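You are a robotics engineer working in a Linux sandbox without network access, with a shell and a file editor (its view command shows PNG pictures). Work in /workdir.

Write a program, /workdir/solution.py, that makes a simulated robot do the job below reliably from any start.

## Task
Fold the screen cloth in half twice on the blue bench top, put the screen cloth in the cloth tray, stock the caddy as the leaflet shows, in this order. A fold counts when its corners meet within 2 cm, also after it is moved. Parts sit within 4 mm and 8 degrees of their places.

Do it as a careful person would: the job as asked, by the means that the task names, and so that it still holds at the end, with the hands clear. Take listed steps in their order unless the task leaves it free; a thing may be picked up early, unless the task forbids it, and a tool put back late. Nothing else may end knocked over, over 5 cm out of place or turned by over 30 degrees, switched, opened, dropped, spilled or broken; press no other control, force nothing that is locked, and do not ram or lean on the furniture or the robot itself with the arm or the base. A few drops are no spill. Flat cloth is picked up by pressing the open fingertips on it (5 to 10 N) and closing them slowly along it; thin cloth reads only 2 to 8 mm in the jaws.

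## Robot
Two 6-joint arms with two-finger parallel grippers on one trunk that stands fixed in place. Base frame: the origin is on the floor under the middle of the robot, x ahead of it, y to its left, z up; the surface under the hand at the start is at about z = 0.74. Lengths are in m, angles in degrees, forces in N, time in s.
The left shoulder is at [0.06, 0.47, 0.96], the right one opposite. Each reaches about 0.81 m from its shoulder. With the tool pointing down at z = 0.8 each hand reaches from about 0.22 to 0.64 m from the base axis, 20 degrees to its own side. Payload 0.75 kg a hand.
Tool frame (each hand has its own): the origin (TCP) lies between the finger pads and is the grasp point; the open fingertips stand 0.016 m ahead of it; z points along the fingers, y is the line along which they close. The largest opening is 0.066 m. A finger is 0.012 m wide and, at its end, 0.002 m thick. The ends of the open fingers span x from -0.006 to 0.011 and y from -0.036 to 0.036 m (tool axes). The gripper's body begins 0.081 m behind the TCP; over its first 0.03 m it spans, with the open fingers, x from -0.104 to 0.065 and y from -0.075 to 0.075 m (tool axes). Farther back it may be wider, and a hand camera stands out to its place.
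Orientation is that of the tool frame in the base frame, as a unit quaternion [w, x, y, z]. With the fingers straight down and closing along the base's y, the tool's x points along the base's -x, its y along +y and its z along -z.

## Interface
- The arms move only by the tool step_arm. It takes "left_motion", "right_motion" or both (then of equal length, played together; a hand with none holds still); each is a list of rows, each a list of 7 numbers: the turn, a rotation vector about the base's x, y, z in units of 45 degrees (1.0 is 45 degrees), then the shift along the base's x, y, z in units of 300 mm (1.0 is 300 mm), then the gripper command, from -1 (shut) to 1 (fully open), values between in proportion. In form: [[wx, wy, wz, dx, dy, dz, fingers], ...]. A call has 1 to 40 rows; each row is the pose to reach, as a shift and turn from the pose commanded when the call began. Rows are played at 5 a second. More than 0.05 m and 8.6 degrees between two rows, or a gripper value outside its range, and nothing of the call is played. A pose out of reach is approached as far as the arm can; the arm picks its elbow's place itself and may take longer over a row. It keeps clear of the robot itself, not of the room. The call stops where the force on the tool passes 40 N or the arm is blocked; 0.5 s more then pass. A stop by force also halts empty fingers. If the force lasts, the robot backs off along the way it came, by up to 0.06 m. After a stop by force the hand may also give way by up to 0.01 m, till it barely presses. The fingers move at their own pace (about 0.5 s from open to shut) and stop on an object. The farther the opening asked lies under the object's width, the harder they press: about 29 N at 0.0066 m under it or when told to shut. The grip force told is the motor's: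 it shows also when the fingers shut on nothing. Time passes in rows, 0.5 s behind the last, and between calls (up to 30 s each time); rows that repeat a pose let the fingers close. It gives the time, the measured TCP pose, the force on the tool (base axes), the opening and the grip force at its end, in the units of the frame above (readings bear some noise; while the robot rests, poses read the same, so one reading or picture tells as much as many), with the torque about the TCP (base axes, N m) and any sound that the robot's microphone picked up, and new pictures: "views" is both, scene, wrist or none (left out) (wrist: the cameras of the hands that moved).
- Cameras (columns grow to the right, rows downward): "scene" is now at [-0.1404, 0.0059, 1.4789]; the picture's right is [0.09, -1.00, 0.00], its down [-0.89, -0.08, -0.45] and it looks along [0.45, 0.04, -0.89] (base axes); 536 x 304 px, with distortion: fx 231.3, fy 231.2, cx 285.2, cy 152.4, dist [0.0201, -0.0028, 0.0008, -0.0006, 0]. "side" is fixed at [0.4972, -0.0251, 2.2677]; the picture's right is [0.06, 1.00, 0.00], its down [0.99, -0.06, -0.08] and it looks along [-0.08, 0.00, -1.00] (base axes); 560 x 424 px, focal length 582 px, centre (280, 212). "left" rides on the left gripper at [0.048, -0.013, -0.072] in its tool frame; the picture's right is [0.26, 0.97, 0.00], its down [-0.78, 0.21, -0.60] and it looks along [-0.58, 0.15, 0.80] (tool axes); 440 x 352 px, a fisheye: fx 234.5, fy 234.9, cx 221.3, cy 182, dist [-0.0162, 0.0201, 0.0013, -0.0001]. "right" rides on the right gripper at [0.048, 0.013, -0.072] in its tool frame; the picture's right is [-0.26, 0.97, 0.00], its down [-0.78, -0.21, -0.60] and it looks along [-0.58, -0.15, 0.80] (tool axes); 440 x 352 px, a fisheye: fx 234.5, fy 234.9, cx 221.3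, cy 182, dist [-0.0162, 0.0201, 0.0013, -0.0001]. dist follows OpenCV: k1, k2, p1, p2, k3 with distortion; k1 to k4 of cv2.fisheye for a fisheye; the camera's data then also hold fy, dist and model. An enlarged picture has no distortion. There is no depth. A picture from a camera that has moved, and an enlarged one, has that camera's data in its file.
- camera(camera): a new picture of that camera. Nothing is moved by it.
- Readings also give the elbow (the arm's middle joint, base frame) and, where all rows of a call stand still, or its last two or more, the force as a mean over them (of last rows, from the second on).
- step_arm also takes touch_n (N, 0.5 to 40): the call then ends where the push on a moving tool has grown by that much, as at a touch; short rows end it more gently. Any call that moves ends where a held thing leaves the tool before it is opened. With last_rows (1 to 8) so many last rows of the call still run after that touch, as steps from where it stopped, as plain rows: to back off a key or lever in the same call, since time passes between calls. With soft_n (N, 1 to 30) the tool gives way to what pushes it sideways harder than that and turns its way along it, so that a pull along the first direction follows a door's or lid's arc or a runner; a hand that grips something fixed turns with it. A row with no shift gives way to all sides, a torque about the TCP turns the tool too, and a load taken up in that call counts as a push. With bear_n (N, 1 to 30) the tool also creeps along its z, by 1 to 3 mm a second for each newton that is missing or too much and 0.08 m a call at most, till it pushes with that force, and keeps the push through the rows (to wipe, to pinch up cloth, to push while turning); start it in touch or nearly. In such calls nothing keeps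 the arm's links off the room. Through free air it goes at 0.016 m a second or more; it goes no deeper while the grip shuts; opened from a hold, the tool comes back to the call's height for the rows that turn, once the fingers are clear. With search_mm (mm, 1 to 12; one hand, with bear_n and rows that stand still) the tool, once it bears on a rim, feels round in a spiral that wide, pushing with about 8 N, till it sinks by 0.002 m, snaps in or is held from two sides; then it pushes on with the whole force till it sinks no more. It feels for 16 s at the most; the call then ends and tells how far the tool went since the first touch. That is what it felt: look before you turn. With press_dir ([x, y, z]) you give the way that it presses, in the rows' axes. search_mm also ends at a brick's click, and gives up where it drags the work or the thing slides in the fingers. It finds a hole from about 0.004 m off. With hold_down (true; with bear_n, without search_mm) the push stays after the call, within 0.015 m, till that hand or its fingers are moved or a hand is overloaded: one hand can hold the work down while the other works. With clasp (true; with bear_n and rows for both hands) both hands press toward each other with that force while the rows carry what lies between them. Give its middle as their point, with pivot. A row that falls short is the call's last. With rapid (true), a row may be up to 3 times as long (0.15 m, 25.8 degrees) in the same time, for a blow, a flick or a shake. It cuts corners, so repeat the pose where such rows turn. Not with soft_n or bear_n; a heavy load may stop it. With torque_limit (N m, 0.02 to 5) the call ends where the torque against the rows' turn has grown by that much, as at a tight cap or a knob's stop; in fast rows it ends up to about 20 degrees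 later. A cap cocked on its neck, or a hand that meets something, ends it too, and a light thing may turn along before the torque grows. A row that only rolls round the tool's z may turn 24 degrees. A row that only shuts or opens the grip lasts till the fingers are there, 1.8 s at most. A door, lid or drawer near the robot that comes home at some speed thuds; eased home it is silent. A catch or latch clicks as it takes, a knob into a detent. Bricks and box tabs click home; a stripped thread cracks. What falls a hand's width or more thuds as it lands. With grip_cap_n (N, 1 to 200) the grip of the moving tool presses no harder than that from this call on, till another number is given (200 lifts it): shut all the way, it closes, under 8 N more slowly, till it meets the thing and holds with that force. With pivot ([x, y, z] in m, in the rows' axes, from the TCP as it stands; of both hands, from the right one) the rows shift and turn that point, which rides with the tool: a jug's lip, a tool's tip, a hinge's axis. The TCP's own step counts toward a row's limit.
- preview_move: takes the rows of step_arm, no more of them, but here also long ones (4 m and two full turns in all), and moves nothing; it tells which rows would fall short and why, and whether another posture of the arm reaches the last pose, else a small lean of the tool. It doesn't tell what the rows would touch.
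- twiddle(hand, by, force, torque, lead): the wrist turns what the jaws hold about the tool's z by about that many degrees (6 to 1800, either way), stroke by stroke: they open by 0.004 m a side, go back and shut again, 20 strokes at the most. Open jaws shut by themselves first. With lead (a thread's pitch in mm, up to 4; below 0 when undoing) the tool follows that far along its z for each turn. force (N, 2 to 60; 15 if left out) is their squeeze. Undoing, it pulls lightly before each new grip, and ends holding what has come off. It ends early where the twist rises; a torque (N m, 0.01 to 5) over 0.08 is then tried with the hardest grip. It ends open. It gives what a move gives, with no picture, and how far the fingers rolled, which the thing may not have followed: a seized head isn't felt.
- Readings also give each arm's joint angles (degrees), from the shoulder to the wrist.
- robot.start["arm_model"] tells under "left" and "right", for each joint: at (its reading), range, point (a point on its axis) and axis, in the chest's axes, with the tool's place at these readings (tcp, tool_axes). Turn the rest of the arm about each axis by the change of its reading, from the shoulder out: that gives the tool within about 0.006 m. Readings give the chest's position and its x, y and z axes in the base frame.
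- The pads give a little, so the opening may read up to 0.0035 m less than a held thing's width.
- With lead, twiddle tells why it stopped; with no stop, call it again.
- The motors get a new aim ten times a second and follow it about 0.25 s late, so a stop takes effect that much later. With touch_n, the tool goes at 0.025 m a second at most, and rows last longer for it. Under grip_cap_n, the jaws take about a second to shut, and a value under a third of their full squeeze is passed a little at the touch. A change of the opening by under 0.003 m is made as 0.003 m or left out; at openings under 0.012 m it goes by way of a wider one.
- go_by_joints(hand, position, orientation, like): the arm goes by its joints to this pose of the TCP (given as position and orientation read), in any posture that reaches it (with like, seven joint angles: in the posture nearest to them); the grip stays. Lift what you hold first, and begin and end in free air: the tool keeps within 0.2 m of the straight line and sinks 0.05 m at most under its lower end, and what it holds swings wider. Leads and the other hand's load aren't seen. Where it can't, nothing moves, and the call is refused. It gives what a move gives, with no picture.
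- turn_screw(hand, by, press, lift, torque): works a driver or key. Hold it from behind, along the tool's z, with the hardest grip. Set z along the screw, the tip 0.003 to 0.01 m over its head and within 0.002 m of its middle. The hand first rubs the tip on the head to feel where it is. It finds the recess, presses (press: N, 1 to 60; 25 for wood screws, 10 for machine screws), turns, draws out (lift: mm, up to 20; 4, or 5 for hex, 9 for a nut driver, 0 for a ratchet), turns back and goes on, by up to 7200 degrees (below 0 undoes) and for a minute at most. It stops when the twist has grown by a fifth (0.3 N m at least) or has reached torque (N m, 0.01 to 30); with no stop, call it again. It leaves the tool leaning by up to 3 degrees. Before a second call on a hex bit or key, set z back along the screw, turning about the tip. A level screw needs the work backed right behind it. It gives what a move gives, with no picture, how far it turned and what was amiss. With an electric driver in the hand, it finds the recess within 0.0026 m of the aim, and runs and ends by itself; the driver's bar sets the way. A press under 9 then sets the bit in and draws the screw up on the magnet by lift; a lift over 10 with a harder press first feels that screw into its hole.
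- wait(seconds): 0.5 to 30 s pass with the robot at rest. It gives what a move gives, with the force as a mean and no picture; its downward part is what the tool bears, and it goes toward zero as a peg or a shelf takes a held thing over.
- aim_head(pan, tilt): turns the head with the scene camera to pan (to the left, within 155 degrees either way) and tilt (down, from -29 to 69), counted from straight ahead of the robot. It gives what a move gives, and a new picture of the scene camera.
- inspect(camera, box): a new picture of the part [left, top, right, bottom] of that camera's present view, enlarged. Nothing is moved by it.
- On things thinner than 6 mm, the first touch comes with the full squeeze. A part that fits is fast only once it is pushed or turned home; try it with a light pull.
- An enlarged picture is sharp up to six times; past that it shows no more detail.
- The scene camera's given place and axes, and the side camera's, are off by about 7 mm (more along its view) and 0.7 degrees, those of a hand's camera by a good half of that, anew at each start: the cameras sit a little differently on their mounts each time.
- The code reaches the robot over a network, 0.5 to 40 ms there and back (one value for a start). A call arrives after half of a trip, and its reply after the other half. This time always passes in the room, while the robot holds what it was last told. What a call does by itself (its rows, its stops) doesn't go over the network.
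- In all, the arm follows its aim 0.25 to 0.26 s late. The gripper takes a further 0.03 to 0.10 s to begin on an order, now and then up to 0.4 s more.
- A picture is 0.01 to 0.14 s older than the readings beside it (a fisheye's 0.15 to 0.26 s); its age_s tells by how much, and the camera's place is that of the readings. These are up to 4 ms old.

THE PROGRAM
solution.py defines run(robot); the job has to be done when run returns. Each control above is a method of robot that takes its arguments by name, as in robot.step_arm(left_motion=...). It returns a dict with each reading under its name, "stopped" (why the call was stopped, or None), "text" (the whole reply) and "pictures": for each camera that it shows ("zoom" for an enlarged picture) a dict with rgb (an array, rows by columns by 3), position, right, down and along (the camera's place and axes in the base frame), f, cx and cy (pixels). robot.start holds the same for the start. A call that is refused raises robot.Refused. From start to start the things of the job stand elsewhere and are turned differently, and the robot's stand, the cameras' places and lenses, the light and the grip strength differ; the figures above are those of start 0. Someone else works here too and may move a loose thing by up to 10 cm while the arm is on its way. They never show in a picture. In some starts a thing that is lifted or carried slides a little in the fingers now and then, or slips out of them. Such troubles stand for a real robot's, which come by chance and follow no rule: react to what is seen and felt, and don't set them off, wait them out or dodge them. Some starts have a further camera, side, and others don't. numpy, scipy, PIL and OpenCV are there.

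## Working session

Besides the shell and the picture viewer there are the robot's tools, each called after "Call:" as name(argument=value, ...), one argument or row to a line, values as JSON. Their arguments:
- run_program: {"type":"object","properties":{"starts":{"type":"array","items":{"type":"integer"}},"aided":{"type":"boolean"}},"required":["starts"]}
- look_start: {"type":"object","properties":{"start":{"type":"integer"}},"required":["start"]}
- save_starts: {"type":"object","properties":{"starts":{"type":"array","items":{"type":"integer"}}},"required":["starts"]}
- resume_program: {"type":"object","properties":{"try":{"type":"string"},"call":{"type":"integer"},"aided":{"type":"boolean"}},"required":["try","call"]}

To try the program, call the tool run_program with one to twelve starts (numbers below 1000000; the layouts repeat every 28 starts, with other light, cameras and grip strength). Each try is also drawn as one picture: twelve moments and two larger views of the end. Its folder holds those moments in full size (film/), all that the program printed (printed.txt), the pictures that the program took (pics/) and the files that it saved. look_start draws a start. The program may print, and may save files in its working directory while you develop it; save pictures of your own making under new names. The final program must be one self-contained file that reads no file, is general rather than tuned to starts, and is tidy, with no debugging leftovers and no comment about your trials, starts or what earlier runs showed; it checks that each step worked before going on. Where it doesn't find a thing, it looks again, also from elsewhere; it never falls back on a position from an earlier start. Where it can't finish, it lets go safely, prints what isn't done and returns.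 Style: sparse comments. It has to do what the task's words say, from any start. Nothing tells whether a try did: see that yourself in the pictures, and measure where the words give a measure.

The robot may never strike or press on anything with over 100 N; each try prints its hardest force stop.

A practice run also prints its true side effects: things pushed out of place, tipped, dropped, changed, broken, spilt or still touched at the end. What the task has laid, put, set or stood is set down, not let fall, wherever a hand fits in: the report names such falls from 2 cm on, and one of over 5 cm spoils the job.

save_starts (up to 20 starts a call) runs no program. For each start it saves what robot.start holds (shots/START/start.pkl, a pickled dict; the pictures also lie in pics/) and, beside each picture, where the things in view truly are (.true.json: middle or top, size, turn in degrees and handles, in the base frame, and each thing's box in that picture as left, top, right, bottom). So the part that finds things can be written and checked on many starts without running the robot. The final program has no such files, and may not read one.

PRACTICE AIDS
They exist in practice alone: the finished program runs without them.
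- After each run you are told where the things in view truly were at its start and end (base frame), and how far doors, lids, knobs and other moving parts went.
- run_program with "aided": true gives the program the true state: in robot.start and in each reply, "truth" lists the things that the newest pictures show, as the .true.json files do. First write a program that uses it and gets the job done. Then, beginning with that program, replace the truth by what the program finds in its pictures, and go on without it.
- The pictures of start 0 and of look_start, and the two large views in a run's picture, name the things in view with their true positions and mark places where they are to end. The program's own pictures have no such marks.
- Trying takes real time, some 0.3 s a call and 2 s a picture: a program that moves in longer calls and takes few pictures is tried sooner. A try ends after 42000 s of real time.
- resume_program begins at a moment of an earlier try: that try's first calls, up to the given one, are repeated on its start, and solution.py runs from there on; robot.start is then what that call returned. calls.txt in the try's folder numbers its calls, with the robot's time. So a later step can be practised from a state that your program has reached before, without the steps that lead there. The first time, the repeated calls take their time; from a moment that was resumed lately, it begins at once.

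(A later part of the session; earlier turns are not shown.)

Call:
run_program(
  starts=[22,50,78,106,134,162,190,218,246,274,302,330],
  aided=true,
)

```text
start 22: the program ran to its end; ended at 132 s after 87 calls; force stops 1, the hardest at 40 N; side effects: none; picture: runs/021_start22/film.png
truly, at the start (base frame, m): screen cloth middle [0.412, 0.011, 0.741], its own corners [[0.261, 0.159, 0.741], [0.263, -0.139, 0.741], [0.562, -0.132, 0.742], [0.558, 0.157, 0.741]], 99% lying open; blue bench top top [0.585, -0.025, 0.74], turned -90.0 degrees; cloth tray inside top [0.435, 0.31, 0.744], turned -90.0 degrees; cleaning caddy middle [0.577, -0.285, 0.754], turned -97.0 degrees; solvent bottle middle [0.511, -0.472, 0.793], turned 170.0 degrees; screen spray middle [0.366, -0.189, 0.794], turned -3.0 degrees; finger cot tube middle [0.316, -0.332, 0.775], turned 171.0 degrees; air blower middle [0.382, -0.337, 0.794], turned 148.0 degrees; swab tube middle [0.463, -0.348, 0.783], turned 85.0 degrees; lens brush middle [0.312, -0.475, 0.78], turned 7.0 degrees; inspection torch middle [0.297, -0.263, 0.782], turned -175.0 degrees; sticker tub middle [0.367, -0.267, 0.769], turned 161.0 degrees; cloth tray middle [0.435, 0.31, 0.752], turned -90.0 degrees
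truly, at the end (base frame, m): screen cloth middle [0.447, 0.298, 0.749], its own corners [[0.488, 0.378, 0.745], [0.495, 0.379, 0.755], [0.491, 0.388, 0.746], [0.5, 0.385, 0.745]], 27% lying open; blue bench top top [0.585, -0.025, 0.74], turned -90.0 degrees; cloth tray inside top [0.435, 0.31, 0.744], turned -90.0 degrees; cleaning caddy middle [0.577, -0.285, 0.754], turned -97.0 degrees; solvent bottle middle [0.511, -0.472, 0.793], turned 170.0 degrees; screen spray middle [0.366, -0.189, 0.794], turned -3.0 degrees; finger cot tube middle [0.316, -0.332, 0.775], turned 171.0 degrees; air blower middle [0.382, -0.337, 0.794], turned 148.0 degrees; swab tube middle [0.463, -0.348, 0.783], turned 85.0 degrees; lens brush middle [0.312, -0.475, 0.78], turned 7.0 degrees; inspection torch middle [0.297, -0.263, 0.782], turned -175.0 degrees; sticker tub middle [0.367, -0.267, 0.769], turned 161.0 degrees; cloth tray middle [0.435, 0.31, 0.752], turned -90.0 degrees
fold1 03:[-4. 10.  0.] 12:[-4.  4.  0.] 01
fold2 0.0028 (-5 -9 0) (2 3 4) (-15 8 9) max 22
A mv 2 z 3.6 base 1 (-5 -9 0) (5 4 1) (-10 8 9) max 20
A mv 0 z 3.5 base -1 (-4 -10 0) (10 3 0) (-5 6 10) max 19
tray 0.0045 (7 -12 4) (10 -3 5) (1 -7 14) max 14

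start 50: the program ran to its end; ended at 123 s after 75 calls; force stops 0; side effects: cs tray was pushed out of place; picture: runs/021_start50/film.png
truly, at the start (base frame, m): screen cloth middle [0.412, 0.011, 0.741], its own corners [[0.261, 0.159, 0.741], [0.263, -0.139, 0.741], [0.562, -0.132, 0.742], [0.558, 0.157, 0.741]], 99% lying open; blue bench top top [0.585, -0.025, 0.74], turned -90.0 degrees; cloth tray inside top [0.435, 0.31, 0.744], turned -90.0 degrees; cleaning caddy middle [0.577, -0.285, 0.754], turned -97.0 degrees; solvent bottle middle [0.511, -0.472, 0.793], turned 170.0 degrees; screen spray middle [0.366, -0.189, 0.794], turned -3.0 degrees; finger cot tube middle [0.316, -0.332, 0.775], turned 171.0 degrees; air blower middle [0.382, -0.337, 0.794], turned 148.0 degrees; swab tube middle [0.463, -0.348, 0.783], turned 85.0 degrees; lens brush middle [0.312, -0.475, 0.78], turned 7.0 degrees; inspection torch middle [0.297, -0.263, 0.782], turned -175.0 degrees; sticker tub middle [0.367, -0.267, 0.769], turned 161.0 degrees; cloth tray middle [0.435, 0.31, 0.752], turned -90.0 degrees; leaflet middle [0.811, -0.232, 0.873], turned -87.0 degrees
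truly, at the end (base frame, m): screen cloth middle [0.466, 0.243, 0.755], its own corners [[0.528, 0.193, 0.741], [0.466, 0.293, 0.741], [0.419, 0.25, 0.741], [0.531, 0.199, 0.741]], 24% lying open; blue bench top top [0.585, -0.025, 0.74], turned -90.0 degrees; cloth tray inside top [0.409, 0.455, 0.744], turned -90.0 degrees; cleaning caddy middle [0.577, -0.285, 0.754], turned -97.0 degrees; solvent bottle middle [0.511, -0.472, 0.793], turned 170.0 degrees; screen spray middle [0.366, -0.189, 0.794], turned -3.0 degrees; finger cot tube middle [0.316, -0.332, 0.775], turned 171.0 degrees; air blower middle [0.382, -0.337, 0.794], turned 148.0 degrees; swab tube middle [0.463, -0.348, 0.783], turned 85.0 degrees; lens brush middle [0.312, -0.475, 0.78], turned 7.0 degrees; inspection torch middle [0.297, -0.263, 0.782], turned -175.0 degrees; sticker tub middle [0.367, -0.267, 0.769], turned 161.0 degrees; cloth tray middle [0.409, 0.455, 0.752], turned -90.0 degrees
fold1 03:[-3.  6.  0.] 12:[-2.  4. -2.] 01
fold2 0.0088 (-4 -7 0) (-8 7 8) (-204 8 18) max 205
B mv 131 z 5.9 base 82 (2 -6 1) (-2 4 5) (-140 -63 16) max 155
B mv 128 z 6.1 base 11 (5 -3 0) (-1 6 0) (5 -48 7) max 55
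tray 0.0064 (6 -3 0) (57 109 0) (100 62 0) max 123

start 78: the program ran to its end; ended at 132 s after 87 calls; force stops 0; side effects: none; picture: runs/021_start78/film.png
truly, at the start (base frame, m): screen cloth middle [0.412, 0.011, 0.741], its own corners [[0.261, 0.159, 0.741], [0.263, -0.139, 0.741], [0.562, -0.132, 0.742], [0.558, 0.157, 0.741]], 99% lying open; blue bench top top [0.585, -0.025, 0.74], turned -90.0 degrees; cloth tray inside top [0.435, 0.31, 0.744], turned -90.0 degrees; cleaning caddy middle [0.577, -0.285, 0.754], turned -97.0 degrees; solvent bottle middle [0.511, -0.472, 0.793], turned 170.0 degrees; screen spray middle [0.366, -0.189, 0.794], turned -3.0 degrees; finger cot tube middle [0.316, -0.332, 0.775], turned 171.0 degrees; air blower middle [0.382, -0.337, 0.794], turned 148.0 degrees; swab tube middle [0.463, -0.348, 0.783], turned 85.0 degrees; lens brush middle [0.312, -0.475, 0.78], turned 7.0 degrees; inspection torch middle [0.297, -0.263, 0.782], turned -175.0 degrees; sticker tub middle [0.367, -0.267, 0.769], turned 161.0 degrees; cloth tray middle [0.435, 0.31, 0.752], turned -90.0 degrees
truly, at the end (base frame, m): screen cloth middle [0.446, 0.28, 0.753], its own corners [[0.504, 0.374, 0.745], [0.51, 0.167, 0.741], [0.497, 0.316, 0.771], [0.515, 0.373, 0.745]], 31% lying open; blue bench top top [0.585, -0.025, 0.74], turned -90.0 degrees; cloth tray inside top [0.435, 0.31, 0.744], turned -90.0 degrees; cleaning caddy middle [0.577, -0.285, 0.754], turned -97.0 degrees; solvent bottle middle [0.511, -0.472, 0.793], turned 170.0 degrees; screen spray middle [0.366, -0.189, 0.794], turned -3.0 degrees; finger cot tube middle [0.316, -0.332, 0.775], turned 171.0 degrees; air blower middle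 [0.382, -0.337, 0.794], turned 148.0 degrees; swab tube middle [0.463, -0.348, 0.783], turned 85.0 degrees; lens brush middle [0.312, -0.475, 0.78], turned 7.0 degrees; inspection torch middle [0.297, -0.263, 0.782], turned -175.0 degrees; sticker tub middle [0.367, -0.267, 0.769], turned 161.0 degrees; cloth tray middle [0.435, 0.31, 0.752], turned -90.0 degrees
fold1 03:[-5. 11.  0.] 12:[ 0.  1. -3.] 01
fold2 0.0022 (-6 -10 0) (-53 6 22) (-213 -28 0) max 214
C mv 6 z 3.9 base 0 (-6 -10 0) (-53 6 22) (-214 -25 0) max 215
C mv 4 z 3.8 base 0 (-6 -10 0) (-53 6 22) (-214 -23 0) max 215
tray 0.0056 (-1 -11 4) (-58 7 30) (-207 -6 0) max 207

start 106: the program ran to its end; ended at 137 s after 91 calls; force stops 0; side effects: none; picture: runs/021_start106/film.png
truly, at the start (base frame, m): screen cloth middle [0.412, 0.011, 0.741], its own corners [[0.261, 0.159, 0.741], [0.263, -0.139, 0.741], [0.562, -0.132, 0.742], [0.558, 0.157, 0.741]], 99% lying open; blue bench top top [0.585, -0.025, 0.74], turned -90.0 degrees; cloth tray inside top [0.435, 0.31, 0.744], turned -90.0 degrees; cleaning caddy middle [0.577, -0.285, 0.754], turned -97.0 degrees; solvent bottle middle [0.511, -0.472, 0.793], turned 170.0 degrees; screen spray middle [0.366, -0.189, 0.794], turned -3.0 degrees; finger cot tube middle [0.316, -0.332, 0.775], turned 171.0 degrees; air blower middle [0.382, -0.336, 0.794], turned 148.0 degrees; swab tube middle [0.463, -0.348, 0.783], turned 85.0 degrees; lens brush middle [0.313, -0.475, 0.78], turned 7.0 degrees; inspection torch middle [0.297, -0.263, 0.782], turned -175.0 degrees; sticker tub middle [0.367, -0.267, 0.769], turned 161.0 degrees; cloth tray middle [0.435, 0.31, 0.752], turned -90.0 degrees
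truly, at the end (base frame, m): screen cloth middle [0.442, 0.232, 0.751], its own corners [[0.517, 0.107, 0.741], [0.509, 0.368, 0.746], [0.501, 0.374, 0.745], [0.517, 0.107, 0.744]], 42% lying open; blue bench top top [0.585, -0.025, 0.74], turned -90.0 degrees; cloth tray inside top [0.435, 0.31, 0.744], turned -90.0 degrees; cleaning caddy middle [0.577, -0.285, 0.754], turned -97.0 degrees; solvent bottle middle [0.511, -0.472, 0.793], turned 170.0 degrees; screen spray middle [0.366, -0.189, 0.794], turned -3.0 degrees; finger cot tube middle [0.316, -0.332, 0.775], turned 171.0 degrees; air blower middle [0.382, -0.336, 0.794], turned 148.0 degrees; swab tube middle [0.463, -0.348, 0.783], turned 85.0 degrees; lens brush middle [0.313, -0.475, 0.78], turned 7.0 degrees; inspection torch middle [0.297, -0.263, 0.782], turned -175.0 degrees; sticker tub middle [0.367, -0.267, 0.769], turned 161.0 degrees; cloth tray middle [0.435, 0.31, 0.752], turned -90.0 degrees
fold1 03:[-3.  7.  0.] 12:[ 1.  2. -2.] 01
fold2 0.0041 (-13 -11 0) (22 12 0) (-1 6 8) max 42
D mv 0 z 5.4 base 0 (-13 -11 0) (22 12 0) (-2 5 8) max 42
A mv -1 z 3.2 base 7 (-9 -10 0) (25 16 0) (9 6 5) max 43
tray 0.0025 (0 0 3) (267 16 4) (261 8 5) max 268

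start 134: the program ran to its end; ended at 121 s after 75 calls; force stops 0; side effects: cs tray was pushed out of place; picture: runs/021_start134/film.png
truly, at the start (base frame, m): screen cloth middle [0.412, 0.011, 0.741], its own corners [[0.261, 0.159, 0.741], [0.263, -0.139, 0.741], [0.562, -0.132, 0.742], [0.558, 0.157, 0.741]], 99% lying open; blue bench top top [0.585, -0.025, 0.74], turned -90.0 degrees; cloth tray inside top [0.435, 0.31, 0.744], turned -90.0 degrees; cleaning caddy middle [0.577, -0.285, 0.754], turned -97.0 degrees; solvent bottle middle [0.511, -0.472, 0.793], turned 170.0 degrees; screen spray middle [0.366, -0.189, 0.794], turned -3.0 degrees; finger cot tube middle [0.316, -0.332, 0.775], turned 171.0 degrees; air blower middle [0.382, -0.336, 0.794], turned 148.0 degrees; swab tube middle [0.463, -0.348, 0.783], turned 85.0 degrees; lens brush middle [0.313, -0.475, 0.78], turned 7.0 degrees; inspection torch middle [0.297, -0.263, 0.782], turned -175.0 degrees; sticker tub middle [0.367, -0.267, 0.769], turned 161.0 degrees; cloth tray middle [0.435, 0.31, 0.752], turned -90.0 degrees
truly, at the end (base frame, m): screen cloth middle [0.446, 0.213, 0.746], its own corners [[0.521, 0.105, 0.741], [0.517, 0.337, 0.762], [0.51, 0.34, 0.761], [0.523, 0.106, 0.742]], 39% lying open; blue bench top top [0.585, -0.025, 0.74], turned -90.0 degrees; cloth tray inside top [0.377, 0.443, 0.744], turned -88.0 degrees; cleaning caddy middle [0.577, -0.285, 0.754], turned -97.0 degrees; solvent bottle middle [0.511, -0.472, 0.793], turned 170.0 degrees; screen spray middle [0.366, -0.189, 0.794], turned -3.0 degrees; finger cot tube middle [0.316, -0.332, 0.775], turned 171.0 degrees; air blower middle [0.382, -0.336, 0.794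], turned 148.0 degrees; swab tube middle [0.463, -0.348, 0.783], turned 85.0 degrees; lens brush middle [0.313, -0.475, 0.78], turned 7.0 degrees; inspection torch middle [0.297, -0.263, 0.782], turned -175.0 degrees; sticker tub middle [0.367, -0.267, 0.769], turned 161.0 degrees; cloth tray middle [0.377, 0.443, 0.752], turned -88.0 degrees
fold1 03:[-1.  8.  0.] 12:[-1.  1. -2.] 01
fold2 0.0034 (-6 -6 0) (18 7 0) (-30 12 38) max 61
A mv 4 z 2.0 base 8 (-4 -6 0) (24 10 0) (-9 16 33) max 47
B mv 136 z 5.6 base 1 (-2 -5 0) (91 24 0) (80 19 2) max 98
tray 0.0054 (1 -2 1) (235 11 20) (232 4 21) max 236

start 162: the program ran to its end; ended at 127 s after 80 calls; force stops 1, the hardest at 40 N; side effects: none; picture: runs/021_start162/film.png
truly, at the start (base frame, m): screen cloth middle [0.412, 0.011, 0.741], its own corners [[0.261, 0.159, 0.741], [0.263, -0.139, 0.741], [0.562, -0.132, 0.742], [0.558, 0.157, 0.741]], 99% lying open; blue bench top top [0.585, -0.025, 0.74], turned -90.0 degrees; cloth tray inside top [0.435, 0.31, 0.744], turned -90.0 degrees; cleaning caddy middle [0.577, -0.285, 0.754], turned -97.0 degrees; solvent bottle middle [0.511, -0.472, 0.793], turned 170.0 degrees; screen spray middle [0.366, -0.189, 0.794], turned -3.0 degrees; finger cot tube middle [0.316, -0.332, 0.775], turned 171.0 degrees; air blower middle [0.382, -0.337, 0.794], turned 148.0 degrees; swab tube middle [0.463, -0.348, 0.783], turned 85.0 degrees; lens brush middle [0.312, -0.475, 0.78], turned 7.0 degrees; inspection torch middle [0.297, -0.263, 0.782], turned -175.0 degrees; sticker tub middle [0.367, -0.267, 0.769], turned 161.0 degrees; cloth tray middle [0.435, 0.31, 0.752], turned -90.0 degrees
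truly, at the end (base frame, m): screen cloth middle [0.442, 0.253, 0.755], its own corners [[0.514, 0.284, 0.745], [0.535, 0.263, 0.753], [0.484, 0.378, 0.745], [0.51, 0.304, 0.745]], 29% lying open; blue bench top top [0.585, -0.025, 0.74], turned -90.0 degrees; cloth tray inside top [0.435, 0.31, 0.744], turned -90.0 degrees; cleaning caddy middle [0.577, -0.285, 0.754], turned -97.0 degrees; solvent bottle middle [0.511, -0.472, 0.793], turned 170.0 degrees; screen spray middle [0.366, -0.189, 0.794], turned -3.0 degrees; finger cot tube middle [0.316, -0.332, 0.775], turned 171.0 degrees; air blower middle [0.382, -0.337, 0.794], turned 148.0 degrees; swab tube middle [0.463, -0.348, 0.783], turned 85.0 degrees; lens brush middle [0.312, -0.475, 0.78], turned 7.0 degrees; inspection torch middle [0.297, -0.263, 0.782], turned -175.0 degrees; sticker tub middle [0.367, -0.267, 0.769], turned 161.0 degrees; cloth tray middle [0.435, 0.31, 0.752], turned -90.0 degrees
fold1 03:[-4.  7.  0.] 12:[-3.  3. -1.] 01
fold2 0.0042 (-12 -9 0) (14 15 4) (-32 4 20) max 50
E mv 6 z 2.7 base 3 (-2 -5 0) (22 22 2) (-22 3 13) max 50
E mv 3 z 2.8 base 3 (-2 -5 0) (24 21 0) (-20 3 15) max 50
tray 0.0061 (20 4 4) (94 30 4) (-21 -21 12) max 126

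start 190: the program ran to its end; ended at 125 s after 82 calls; force stops 1, the hardest at 40 N; side effects: none; picture: runs/021_start190/film.png
truly, at the start (base frame, m): screen cloth middle [0.412, 0.011, 0.741], its own corners [[0.261, 0.159, 0.741], [0.263, -0.139, 0.741], [0.562, -0.132, 0.742], [0.558, 0.157, 0.741]], 99% lying open; blue bench top top [0.585, -0.025, 0.74], turned -90.0 degrees; cloth tray inside top [0.435, 0.31, 0.744], turned -90.0 degrees; cleaning caddy middle [0.577, -0.285, 0.754], turned -97.0 degrees; solvent bottle middle [0.511, -0.472, 0.793], turned 170.0 degrees; screen spray middle [0.366, -0.189, 0.794], turned -3.0 degrees; finger cot tube middle [0.316, -0.332, 0.775], turned 171.0 degrees; air blower middle [0.382, -0.337, 0.794], turned 148.0 degrees; swab tube middle [0.463, -0.348, 0.783], turned 85.0 degrees; lens brush middle [0.312, -0.475, 0.78], turned 7.0 degrees; inspection torch middle [0.297, -0.263, 0.782], turned -175.0 degrees; sticker tub middle [0.367, -0.267, 0.769], turned 161.0 degrees; cloth tray middle [0.435, 0.31, 0.752], turned -90.0 degrees
truly, at the end (base frame, m): screen cloth middle [0.447, 0.303, 0.749], its own corners [[0.502, 0.381, 0.745], [0.505, 0.376, 0.753], [0.498, 0.384, 0.747], [0.508, 0.384, 0.747]], 26% lying open; blue bench top top [0.585, -0.025, 0.74], turned -90.0 degrees; cloth tray inside top [0.435, 0.31, 0.744], turned -90.0 degrees; cleaning caddy middle [0.577, -0.285, 0.754], turned -97.0 degrees; solvent bottle middle [0.511, -0.472, 0.793], turned 170.0 degrees; screen spray middle [0.366, -0.189, 0.794], turned -3.0 degrees; finger cot tube middle [0.316, -0.332, 0.775], turned 171.0 degrees; air blower middle [0.382, -0.337, 0.794], turned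 148.0 degrees; swab tube middle [0.463, -0.348, 0.783], turned 85.0 degrees; lens brush middle [0.312, -0.475, 0.78], turned 7.0 degrees; inspection torch middle [0.297, -0.263, 0.782], turned -175.0 degrees; sticker tub middle [0.367, -0.267, 0.769], turned 161.0 degrees; cloth tray middle [0.435, 0.31, 0.752], turned -90.0 degrees
fold1 03:[-2.  7.  0.] 12:[-1.  2. -3.] 01
fold2 0.0032 (-4 -6 0) (-1 8 3) (-19 4 8) max 21
A mv 5 z 14.3 base 0 (-4 -6 0) (-1 8 3) (-19 4 8) max 21
A mv 3 z 6.1 base 1 (-4 -5 1) (1 10 3) (-12 3 10) max 16
tray 0.0061 (3 -6 6) (3 4 6) (-5 -3 12) max 12

start 218: the program ran to its end; ended at 117 s after 68 calls; force stops 2, the hardest at 40 N; side effects: none; picture: runs/021_start218/film.png
truly, at the start (base frame, m): screen cloth middle [0.412, 0.011, 0.741], its own corners [[0.261, 0.159, 0.741], [0.263, -0.139, 0.741], [0.562, -0.132, 0.742], [0.558, 0.157, 0.741]], 99% lying open; blue bench top top [0.585, -0.025, 0.74], turned -90.0 degrees; cloth tray inside top [0.435, 0.31, 0.744], turned -90.0 degrees; cleaning caddy middle [0.577, -0.285, 0.754], turned -97.0 degrees; solvent bottle middle [0.511, -0.472, 0.793], turned 170.0 degrees; screen spray middle [0.366, -0.189, 0.794], turned -3.0 degrees; finger cot tube middle [0.316, -0.332, 0.775], turned 171.0 degrees; air blower middle [0.382, -0.336, 0.794], turned 148.0 degrees; swab tube middle [0.463, -0.348, 0.783], turned 85.0 degrees; lens brush middle [0.313, -0.475, 0.78], turned 7.0 degrees; inspection torch middle [0.297, -0.263, 0.782], turned -175.0 degrees; sticker tub middle [0.367, -0.267, 0.769], turned 161.0 degrees; cloth tray middle [0.435, 0.31, 0.752], turned -90.0 degrees
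truly, at the end (base frame, m): screen cloth middle [0.491, 0.161, 0.751], its own corners [[0.547, 0.184, 0.741], [0.567, 0.228, 0.741], [0.567, 0.222, 0.741], [0.554, 0.187, 0.742]], 24% lying open; blue bench top top [0.585, -0.025, 0.74], turned -90.0 degrees; cloth tray inside top [0.439, 0.328, 0.744], turned -85.0 degrees; cleaning caddy middle [0.577, -0.285, 0.754], turned -97.0 degrees; solvent bottle middle [0.511, -0.472, 0.793], turned 170.0 degrees; screen spray middle [0.366, -0.189, 0.794], turned -3.0 degrees; finger cot tube middle [0.316, -0.332, 0.775], turned 171.0 degrees; air blower middle [0.382, -0.336, 0.794], turned 148.0 degrees; swab tube middle [0.463, -0.348, 0.783], turned 85.0 degrees; lens brush middle [0.313, -0.475, 0.78], turned 7.0 degrees; inspection torch middle [0.297, -0.263, 0.782], turned -175.0 degrees; sticker tub middle [0.367, -0.267, 0.769], turned 161.0 degrees; cloth tray middle [0.439, 0.328, 0.752], turned -85.0 degrees
fold1 03:[0. 7. 0.] 12:[ 2.  2. -2.] 01:[1
fold2 0.0029 (-7 -4 1) (2 4 3) (-19 1 9) max 22
B mv 132 z 6.2 base 68 (0 -2 1) (23 21 0) (19 15 8) max 32
B mv 129 z 6.8 base 18 (7 -3 1) (43 9 0) (49 15 0) max 52
tray 0.0 (3 -7 1) (38 -20 0) (44 -20 0) max 48

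start 246: the program ran to its end; ended at 132 s after 91 calls; force stops 0; side effects: none; picture: runs/021_start246/film.png
truly, at the start (base frame, m): screen cloth middle [0.412, 0.011, 0.741], its own corners [[0.261, 0.159, 0.741], [0.263, -0.139, 0.741], [0.562, -0.132, 0.742], [0.558, 0.157, 0.741]], 99% lying open; blue bench top top [0.585, -0.025, 0.74], turned -90.0 degrees; cloth tray inside top [0.435, 0.31, 0.744], turned -90.0 degrees; cleaning caddy middle [0.577, -0.285, 0.754], turned -97.0 degrees; solvent bottle middle [0.511, -0.472, 0.793], turned 170.0 degrees; screen spray middle [0.366, -0.189, 0.794], turned -3.0 degrees; finger cot tube middle [0.316, -0.332, 0.775], turned 171.0 degrees; air blower middle [0.382, -0.336, 0.794], turned 148.0 degrees; swab tube middle [0.463, -0.348, 0.783], turned 85.0 degrees; lens brush middle [0.313, -0.475, 0.78], turned 7.0 degrees; inspection torch middle [0.297, -0.263, 0.782], turned -175.0 degrees; sticker tub middle [0.367, -0.267, 0.769], turned 161.0 degrees; cloth tray middle [0.435, 0.31, 0.752], turned -90.0 degrees
truly, at the end (base frame, m): screen cloth middle [0.445, 0.29, 0.75], its own corners [[0.5, 0.355, 0.745], [0.504, 0.364, 0.75], [0.494, 0.372, 0.745], [0.51, 0.353, 0.745]], 26% lying open; blue bench top top [0.585, -0.025, 0.74], turned -90.0 degrees; cloth tray inside top [0.435, 0.31, 0.744], turned -90.0 degrees; cleaning caddy middle [0.577, -0.285, 0.754], turned -97.0 degrees; solvent bottle middle [0.511, -0.472, 0.793], turned 170.0 degrees; screen spray middle [0.366, -0.189, 0.794], turned -3.0 degrees; finger cot tube middle [0.316, -0.332, 0.775], turned 171.0 degrees; air blower middle [0.382, -0.336, 0.794], turned 148.0 degrees; swab tube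 middle [0.463, -0.348, 0.783], turned 85.0 degrees; lens brush middle [0.313, -0.475, 0.78], turned 7.0 degrees; inspection torch middle [0.297, -0.263, 0.782], turned -175.0 degrees; sticker tub middle [0.367, -0.267, 0.769], turned 161.0 degrees; cloth tray middle [0.435, 0.31, 0.752], turned -90.0 degrees
fold1 03:[ 0.  4. -1.] 12:[ 1.  0. -2.] 01
fold2 0.0027 (-6 -4 1) (11 1 0) (-7 3 10) max 20
C mv 12 z 2.4 base 9 (-5 -4 1) (14 5 0) (-0 6 10) max 21
C mv 8 z 2.5 base 9 (-3 -3 1) (18 7 0) (6 7 10) max 24
tray 0.0033 (-2 -10 4) (17 6 4) (9 -4 9) max 25

start 274: the program ran to its end; ended at 132 s after 84 calls; force stops 1, the hardest at 40 N; side effects: none; picture: runs/021_start274/film.png
truly, at the start (base frame, m): screen cloth middle [0.412, 0.011, 0.741], its own corners [[0.261, 0.159, 0.741], [0.263, -0.139, 0.741], [0.562, -0.132, 0.742], [0.558, 0.157, 0.741]], 99% lying open; blue bench top top [0.585, -0.025, 0.74], turned -90.0 degrees; cloth tray inside top [0.435, 0.31, 0.744], turned -90.0 degrees; cleaning caddy middle [0.577, -0.285, 0.754], turned -97.0 degrees; solvent bottle middle [0.511, -0.472, 0.793], turned 170.0 degrees; screen spray middle [0.366, -0.189, 0.794], turned -3.0 degrees; finger cot tube middle [0.316, -0.332, 0.775], turned 171.0 degrees; air blower middle [0.382, -0.337, 0.794], turned 148.0 degrees; swab tube middle [0.463, -0.348, 0.783], turned 85.0 degrees; lens brush middle [0.312, -0.475, 0.78], turned 7.0 degrees; inspection torch middle [0.297, -0.263, 0.782], turned -175.0 degrees; sticker tub middle [0.367, -0.267, 0.769], turned 161.0 degrees; cloth tray middle [0.435, 0.31, 0.752], turned -90.0 degrees
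truly, at the end (base frame, m): screen cloth middle [0.448, 0.275, 0.753], its own corners [[0.514, 0.361, 0.745], [0.469, 0.17, 0.781], [0.506, 0.362, 0.747], [0.517, 0.36, 0.745]], 29% lying open; blue bench top top [0.585, -0.025, 0.74], turned -90.0 degrees; cloth tray inside top [0.435, 0.31, 0.744], turned -90.0 degrees; cleaning caddy middle [0.577, -0.285, 0.754], turned -97.0 degrees; solvent bottle middle [0.511, -0.472, 0.793], turned 170.0 degrees; screen spray middle [0.366, -0.189, 0.794], turned -3.0 degrees; finger cot tube middle [0.316, -0.332, 0.775], turned 171.0 degrees; air blower middle [0.382, -0.337, 0.794], turned 148.0 degrees; swab tube middle [0.463, -0.348, 0.783], turned 85.0 degrees; lens brush middle [0.312, -0.475, 0.78], turned 7.0 degrees; inspection torch middle [0.297, -0.263, 0.782], turned -175.0 degrees; sticker tub middle [0.367, -0.267, 0.769], turned 161.0 degrees; cloth tray middle [0.435, 0.31, 0.752], turned -90.0 degrees
fold1 03:[-3.  9.  0.] 12:[-7.  3.  0.] 01
fold2 0.0086 (-6 -9 0) (-2 3 4) (-206 40 7) max 210
D mv 0 z 6.4 base 0 (-6 -9 0) (-2 3 4) (-207 45 9) max 212
A mv 1 z 4.0 base 6 (-2 -8 0) (3 3 2) (-205 36 12) max 210
tray 0.0054 (-1 -3 4) (1 8 6) (-191 45 40) max 200

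start 302: the program ran to its end; ended at 125 s after 78 calls; force stops 0; side effects: cs tray was pushed out of place; picture: runs/021_start302/film.png
truly, at the start (base frame, m): screen cloth middle [0.412, 0.011, 0.741], its own corners [[0.261, 0.159, 0.741], [0.263, -0.139, 0.741], [0.562, -0.132, 0.742], [0.558, 0.157, 0.741]], 99% lying open; blue bench top top [0.585, -0.025, 0.74], turned -90.0 degrees; cloth tray inside top [0.435, 0.31, 0.744], turned -90.0 degrees; cleaning caddy middle [0.577, -0.285, 0.754], turned -97.0 degrees; solvent bottle middle [0.511, -0.472, 0.793], turned 170.0 degrees; screen spray middle [0.366, -0.189, 0.794], turned -3.0 degrees; finger cot tube middle [0.316, -0.332, 0.775], turned 171.0 degrees; air blower middle [0.382, -0.337, 0.794], turned 148.0 degrees; swab tube middle [0.463, -0.348, 0.783], turned 85.0 degrees; lens brush middle [0.312, -0.475, 0.78], turned 7.0 degrees; inspection torch middle [0.297, -0.263, 0.782], turned -175.0 degrees; sticker tub middle [0.367, -0.267, 0.769], turned 161.0 degrees; cloth tray middle [0.435, 0.31, 0.752], turned -90.0 degrees
truly, at the end (base frame, m): screen cloth middle [0.453, 0.24, 0.748], its own corners [[0.536, 0.131, 0.741], [0.486, 0.354, 0.742], [0.476, 0.361, 0.741], [0.538, 0.131, 0.741]], 35% lying open; blue bench top top [0.585, -0.025, 0.74], turned -90.0 degrees; cloth tray inside top [0.373, 0.44, 0.745], turned -88.0 degrees; cleaning caddy middle [0.577, -0.285, 0.754], turned -97.0 degrees; solvent bottle middle [0.511, -0.472, 0.793], turned 170.0 degrees; screen spray middle [0.366, -0.189, 0.794], turned -3.0 degrees; finger cot tube middle [0.316, -0.332, 0.775], turned 171.0 degrees; air blower middle [0.382, -0.337, 0.794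], turned 148.0 degrees; swab tube middle [0.463, -0.348, 0.783], turned 85.0 degrees; lens brush middle [0.312, -0.475, 0.78], turned 7.0 degrees; inspection torch middle [0.297, -0.263, 0.782], turned -175.0 degrees; sticker tub middle [0.367, -0.267, 0.769], turned 161.0 degrees; cloth tray middle [0.373, 0.441, 0.754], turned -88.0 degrees
fold1 03:[-3. 10.  0.] 12:[ 2.  2. -2.] 01
fold2 0.003 (-8 -9 0) (4 6 0) (-14 3 9) max 20
A mv 1 z 2.9 base 3 (-9 -10 0) (14 8 0) (-3 3 9) max 29
B mv 131 z 4.5 base 35 (-5 -8 0) (51 14 0) (48 13 2) max 61
tray 0.008 (0 -2 0) (230 60 0) (223 50 1) max 238

start 330: the program ran to its end; ended at 135 s after 90 calls; force stops 1, the hardest at 40 N; side effects: none; picture: runs/021_start330/film.png
truly, at the start (base frame, m): screen cloth middle [0.412, 0.011, 0.741], its own corners [[0.261, 0.159, 0.741], [0.263, -0.139, 0.741], [0.562, -0.132, 0.742], [0.558, 0.157, 0.741]], 99% lying open; blue bench top top [0.585, -0.025, 0.74], turned -90.0 degrees; cloth tray inside top [0.435, 0.31, 0.744], turned -90.0 degrees; cleaning caddy middle [0.577, -0.285, 0.754], turned -97.0 degrees; solvent bottle middle [0.511, -0.472, 0.793], turned 170.0 degrees; screen spray middle [0.366, -0.189, 0.794], turned -3.0 degrees; finger cot tube middle [0.316, -0.332, 0.775], turned 171.0 degrees; air blower middle [0.382, -0.336, 0.794], turned 148.0 degrees; swab tube middle [0.463, -0.348, 0.783], turned 85.0 degrees; lens brush middle [0.313, -0.475, 0.78], turned 7.0 degrees; inspection torch middle [0.297, -0.263, 0.782], turned -175.0 degrees; sticker tub middle [0.367, -0.267, 0.769], turned 161.0 degrees; cloth tray middle [0.435, 0.31, 0.752], turned -90.0 degrees
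truly, at the end (base frame, m): screen cloth middle [0.44, 0.298, 0.749], its own corners [[0.501, 0.365, 0.745], [0.508, 0.372, 0.75], [0.498, 0.381, 0.745], [0.512, 0.364, 0.746]], 25% lying open; blue bench top top [0.585, -0.025, 0.74], turned -90.0 degrees; cloth tray inside top [0.435, 0.31, 0.744], turned -90.0 degrees; cleaning caddy middle [0.577, -0.285, 0.754], turned -97.0 degrees; solvent bottle middle [0.511, -0.472, 0.793], turned 170.0 degrees; screen spray middle [0.366, -0.189, 0.794], turned -3.0 degrees; finger cot tube middle [0.316, -0.332, 0.775], turned 171.0 degrees; air blower middle [0.382, -0.336, 0.794], turned 148.0 degrees; swab tube middle [0.463, -0.348, 0.783], turned 85.0 degrees; lens brush middle [0.313, -0.475, 0.78], turned 7.0 degrees; inspection torch middle [0.297, -0.263, 0.782], turned -175.0 degrees; sticker tub middle [0.367, -0.267, 0.769], turned 161.0 degrees; cloth tray middle [0.435, 0.31, 0.752], turned -90.0 degrees
fold1 03:[-2.  7.  0.] 12:[-2.  3. -2.] 01
fold2 0.0032 (-5 -7 0) (1 7 3) (-20 4 8) max 22
E mv 2 z 3.2 base -2 (-3 -9 0) (10 5 0) (-6 -0 11) max 20
E mv 2 z 3.1 base 1 (-4 -10 0) (13 5 0) (2 2 11) max 22
tray 0.0105 (-1 -11 5) (16 3 4) (7 -7 9) max 22
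```

```bash
cd /workdir; ls; ls runs | tail -30; cat src/a_base.py
```

```text
exp
pics
runs
shots
solution.py
src
start0
tools
v
019_start106
019_start134
019_start162
019_start22
019_start50
019_start78
020_start106
020_start134
020_start162
020_start190
020_start218
020_start22
020_start246
020_start274
020_start302
020_start330
020_start50
020_start78
021_start106
021_start134
021_start162
021_start190
021_start218
021_start22
021_start246
021_start274
021_start302
021_start330
021_start50
021_start78
"""Fold the screen cloth twice, lay it in its tray and stock the cleaning caddy."""
import cv2
import numpy as np
from scipy.ndimage import gaussian_filter1d
from scipy.optimize import least_squares
from scipy.spatial import cKDTree
from scipy.spatial.transform import Rotation

HANDS = ("left", "right")
BENCH = 0.74
CLOTH_Z = BENCH + 0.001
CLOTH_SIDE = 0.30
TIP = 0.016
PAD_X = 0.003
FULL_GAP = 0.066
UP = np.array([0.0, 0.0, 1.0])


class Failed(Exception):
    pass


def norm(v):
    return np.linalg.norm(v, axis=-1)


def unit(v):
    v = np.asarray(v, float)
    return v / (norm(v)[..., None] + 1e-12)


def left_of(v):
    return np.stack([-v[..., 1], v[..., 0]], -1)


def cross2(a, b):
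    return a[..., 0] * b[..., 1] - a[..., 1] * b[..., 0]


def bearing(v):
    return np.degrees(np.arctan2(v[..., 1], v[..., 0]))


def toward(degrees):
    return np.stack([np.cos(np.radians(degrees)), np.sin(np.radians(degrees))], -1)


def wrap(degrees):
    return (degrees + 180) % 360 - 180


def at(xy, z):
    xy = np.asarray(xy, float)[..., :2]
    return np.concatenate([xy, np.broadcast_to(z, xy.shape[:-1])[..., None]], -1)


def turn(v):
    return cv2.Rodrigues(np.asarray(v, float))[0]


def turn_of(R):
    return Rotation.from_matrix(R).as_rotvec()


def axes(pose):
    """A pose is x, y, z, heading of the tool's -x, tilt of the fingers toward it, roll."""
    h, t, r = np.radians(pose[3:6])
    return turn([0, 0, h]) @ turn([0, -t, 0]) @ turn([r, 0, 0]) @ np.diag([-1.0, 1.0, -1.0])


def pose_of(p, R):
    h, t, r = Rotation.from_matrix(R @ np.diag([-1.0, 1.0, -1.0])).as_euler("ZYX", degrees=True)
    return np.array([*p, h, -t, r])


def raised(pose, by):
    return np.asarray(pose, float) + [0, 0, by, 0, 0, 0]


def rigid_fit(a, b):
    """Angle in degrees and shift that lay the plane points a on b."""
    a0, b0 = a - a.mean(0), b - b.mean(0)
    angle = np.degrees(np.arctan2(cross2(a0, b0).sum(), (a0 * b0).sum()))
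    return angle, b.mean(0) - spun(a.mean(0), angle)


def spun(xy, degrees):
    c, s = toward(degrees)
    return np.asarray(xy) @ np.array([[c, s], [-s, c]])


class View:
    """A picture with its lens; p and R are the camera's calibrated place and axes."""

    def __init__(self, picture, owner):
        self.owner = owner
        self.rgb = np.asarray(picture["rgb"], np.float32)
        self.f = np.array([picture["f"], picture.get("fy", picture["f"])])
        self.centre = np.array([picture["cx"], picture["cy"]])
        self.lens, self.dist = picture.get("model"), picture.get("dist")
        R = Rotation.from_matrix(np.array([picture[k] for k in ("right", "down", "along")]).T).as_matrix()
        self.given = self.p, self.R = np.array(picture["position"], float), R
        self.size = np.array(self.rgb.shape[1::-1])

    def bend(self, d):
        x, y, z = d[..., 0], d[..., 1], d[..., 2]
        if self.lens == "fisheye":
            r = np.hypot(x, y) + 1e-12
            t = np.arctan2(r, z)
            return d[..., :2] * (t * np.polyval([*self.dist[::-1], 1], t * t) / r)[..., None]
        z = np.maximum(z, 1e-3)
        a, b = x / z, y / z
        if self.dist is None:
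            return np.stack([a, b], -1)
        k1, k2, p1, p2, k3 = self.dist
        r2 = np.minimum(a * a + b * b, 4)
        m = 1 + r2 * (k1 + r2 * (k2 + r2 * k3))
        return np.stack([a * m + 2 * p1 * a * b + p2 * (r2 + 2 * a * a),
                         b * m + 2 * p2 * a * b + p1 * (r2 + 2 * b * b)], -1)

    def pixel(self, points):
        return self.centre + self.f * self.bend((np.asarray(points) - self.p) @ self.R)

    def rays(self, pixels):
        want = (np.asarray(pixels, float) - self.centre) / self.f
        guess = want.copy()
        for _ in range(8):
            if self.lens == "fisheye":
                t = norm(guess)[..., None] + 1e-12
                d = np.concatenate([guess / t * np.sin(t), np.cos(t)], -1)
            else:
                d = at(guess, 1.0)
            guess += want - self.bend(d)
        return unit(d)

    def ground(self, pixels, z):
        return meet_level(self.p, self.R, self.rays(pixels), z)

    def shows(self, pixels, margin=2):
        return ((pixels >= margin) & (pixels < self.size - 1 - margin)).all(-1)


def meet_level(p, R, rays, z):
    d = rays @ R.T
    return p[:2] + d[..., :2] * ((z - p[2]) / np.minimum(d[..., 2], -1e-3))[..., None]


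def sample(image, pixels, outside=0.0):
    flat = np.asarray(pixels, np.float32).reshape(-1, 2)
    n = len(flat)
    grid = np.concatenate([flat, np.zeros((1024 - n % 1024, 2), np.float32)]).reshape(-1, 1024, 2)
    out = cv2.remap(image, grid, None, cv2.INTER_LINEAR, borderValue=(outside,) * 4)
    return out.reshape((-1,) + image.shape[2:])[:n].reshape(pixels.shape[:-1] + image.shape[2:])


def blur(image, sigma):
    return cv2.GaussianBlur(np.asarray(image, np.float32), (0, 0), sigma)


def disc(radius):
    return cv2.getStructuringElement(cv2.MORPH_ELLIPSE, (2 * radius + 1,) * 2)


def grown(mask, radius):
    change = cv2.dilate if radius > 0 else cv2.erode
    return change(mask.astype(np.uint8), disc(abs(radius))) > 0
```

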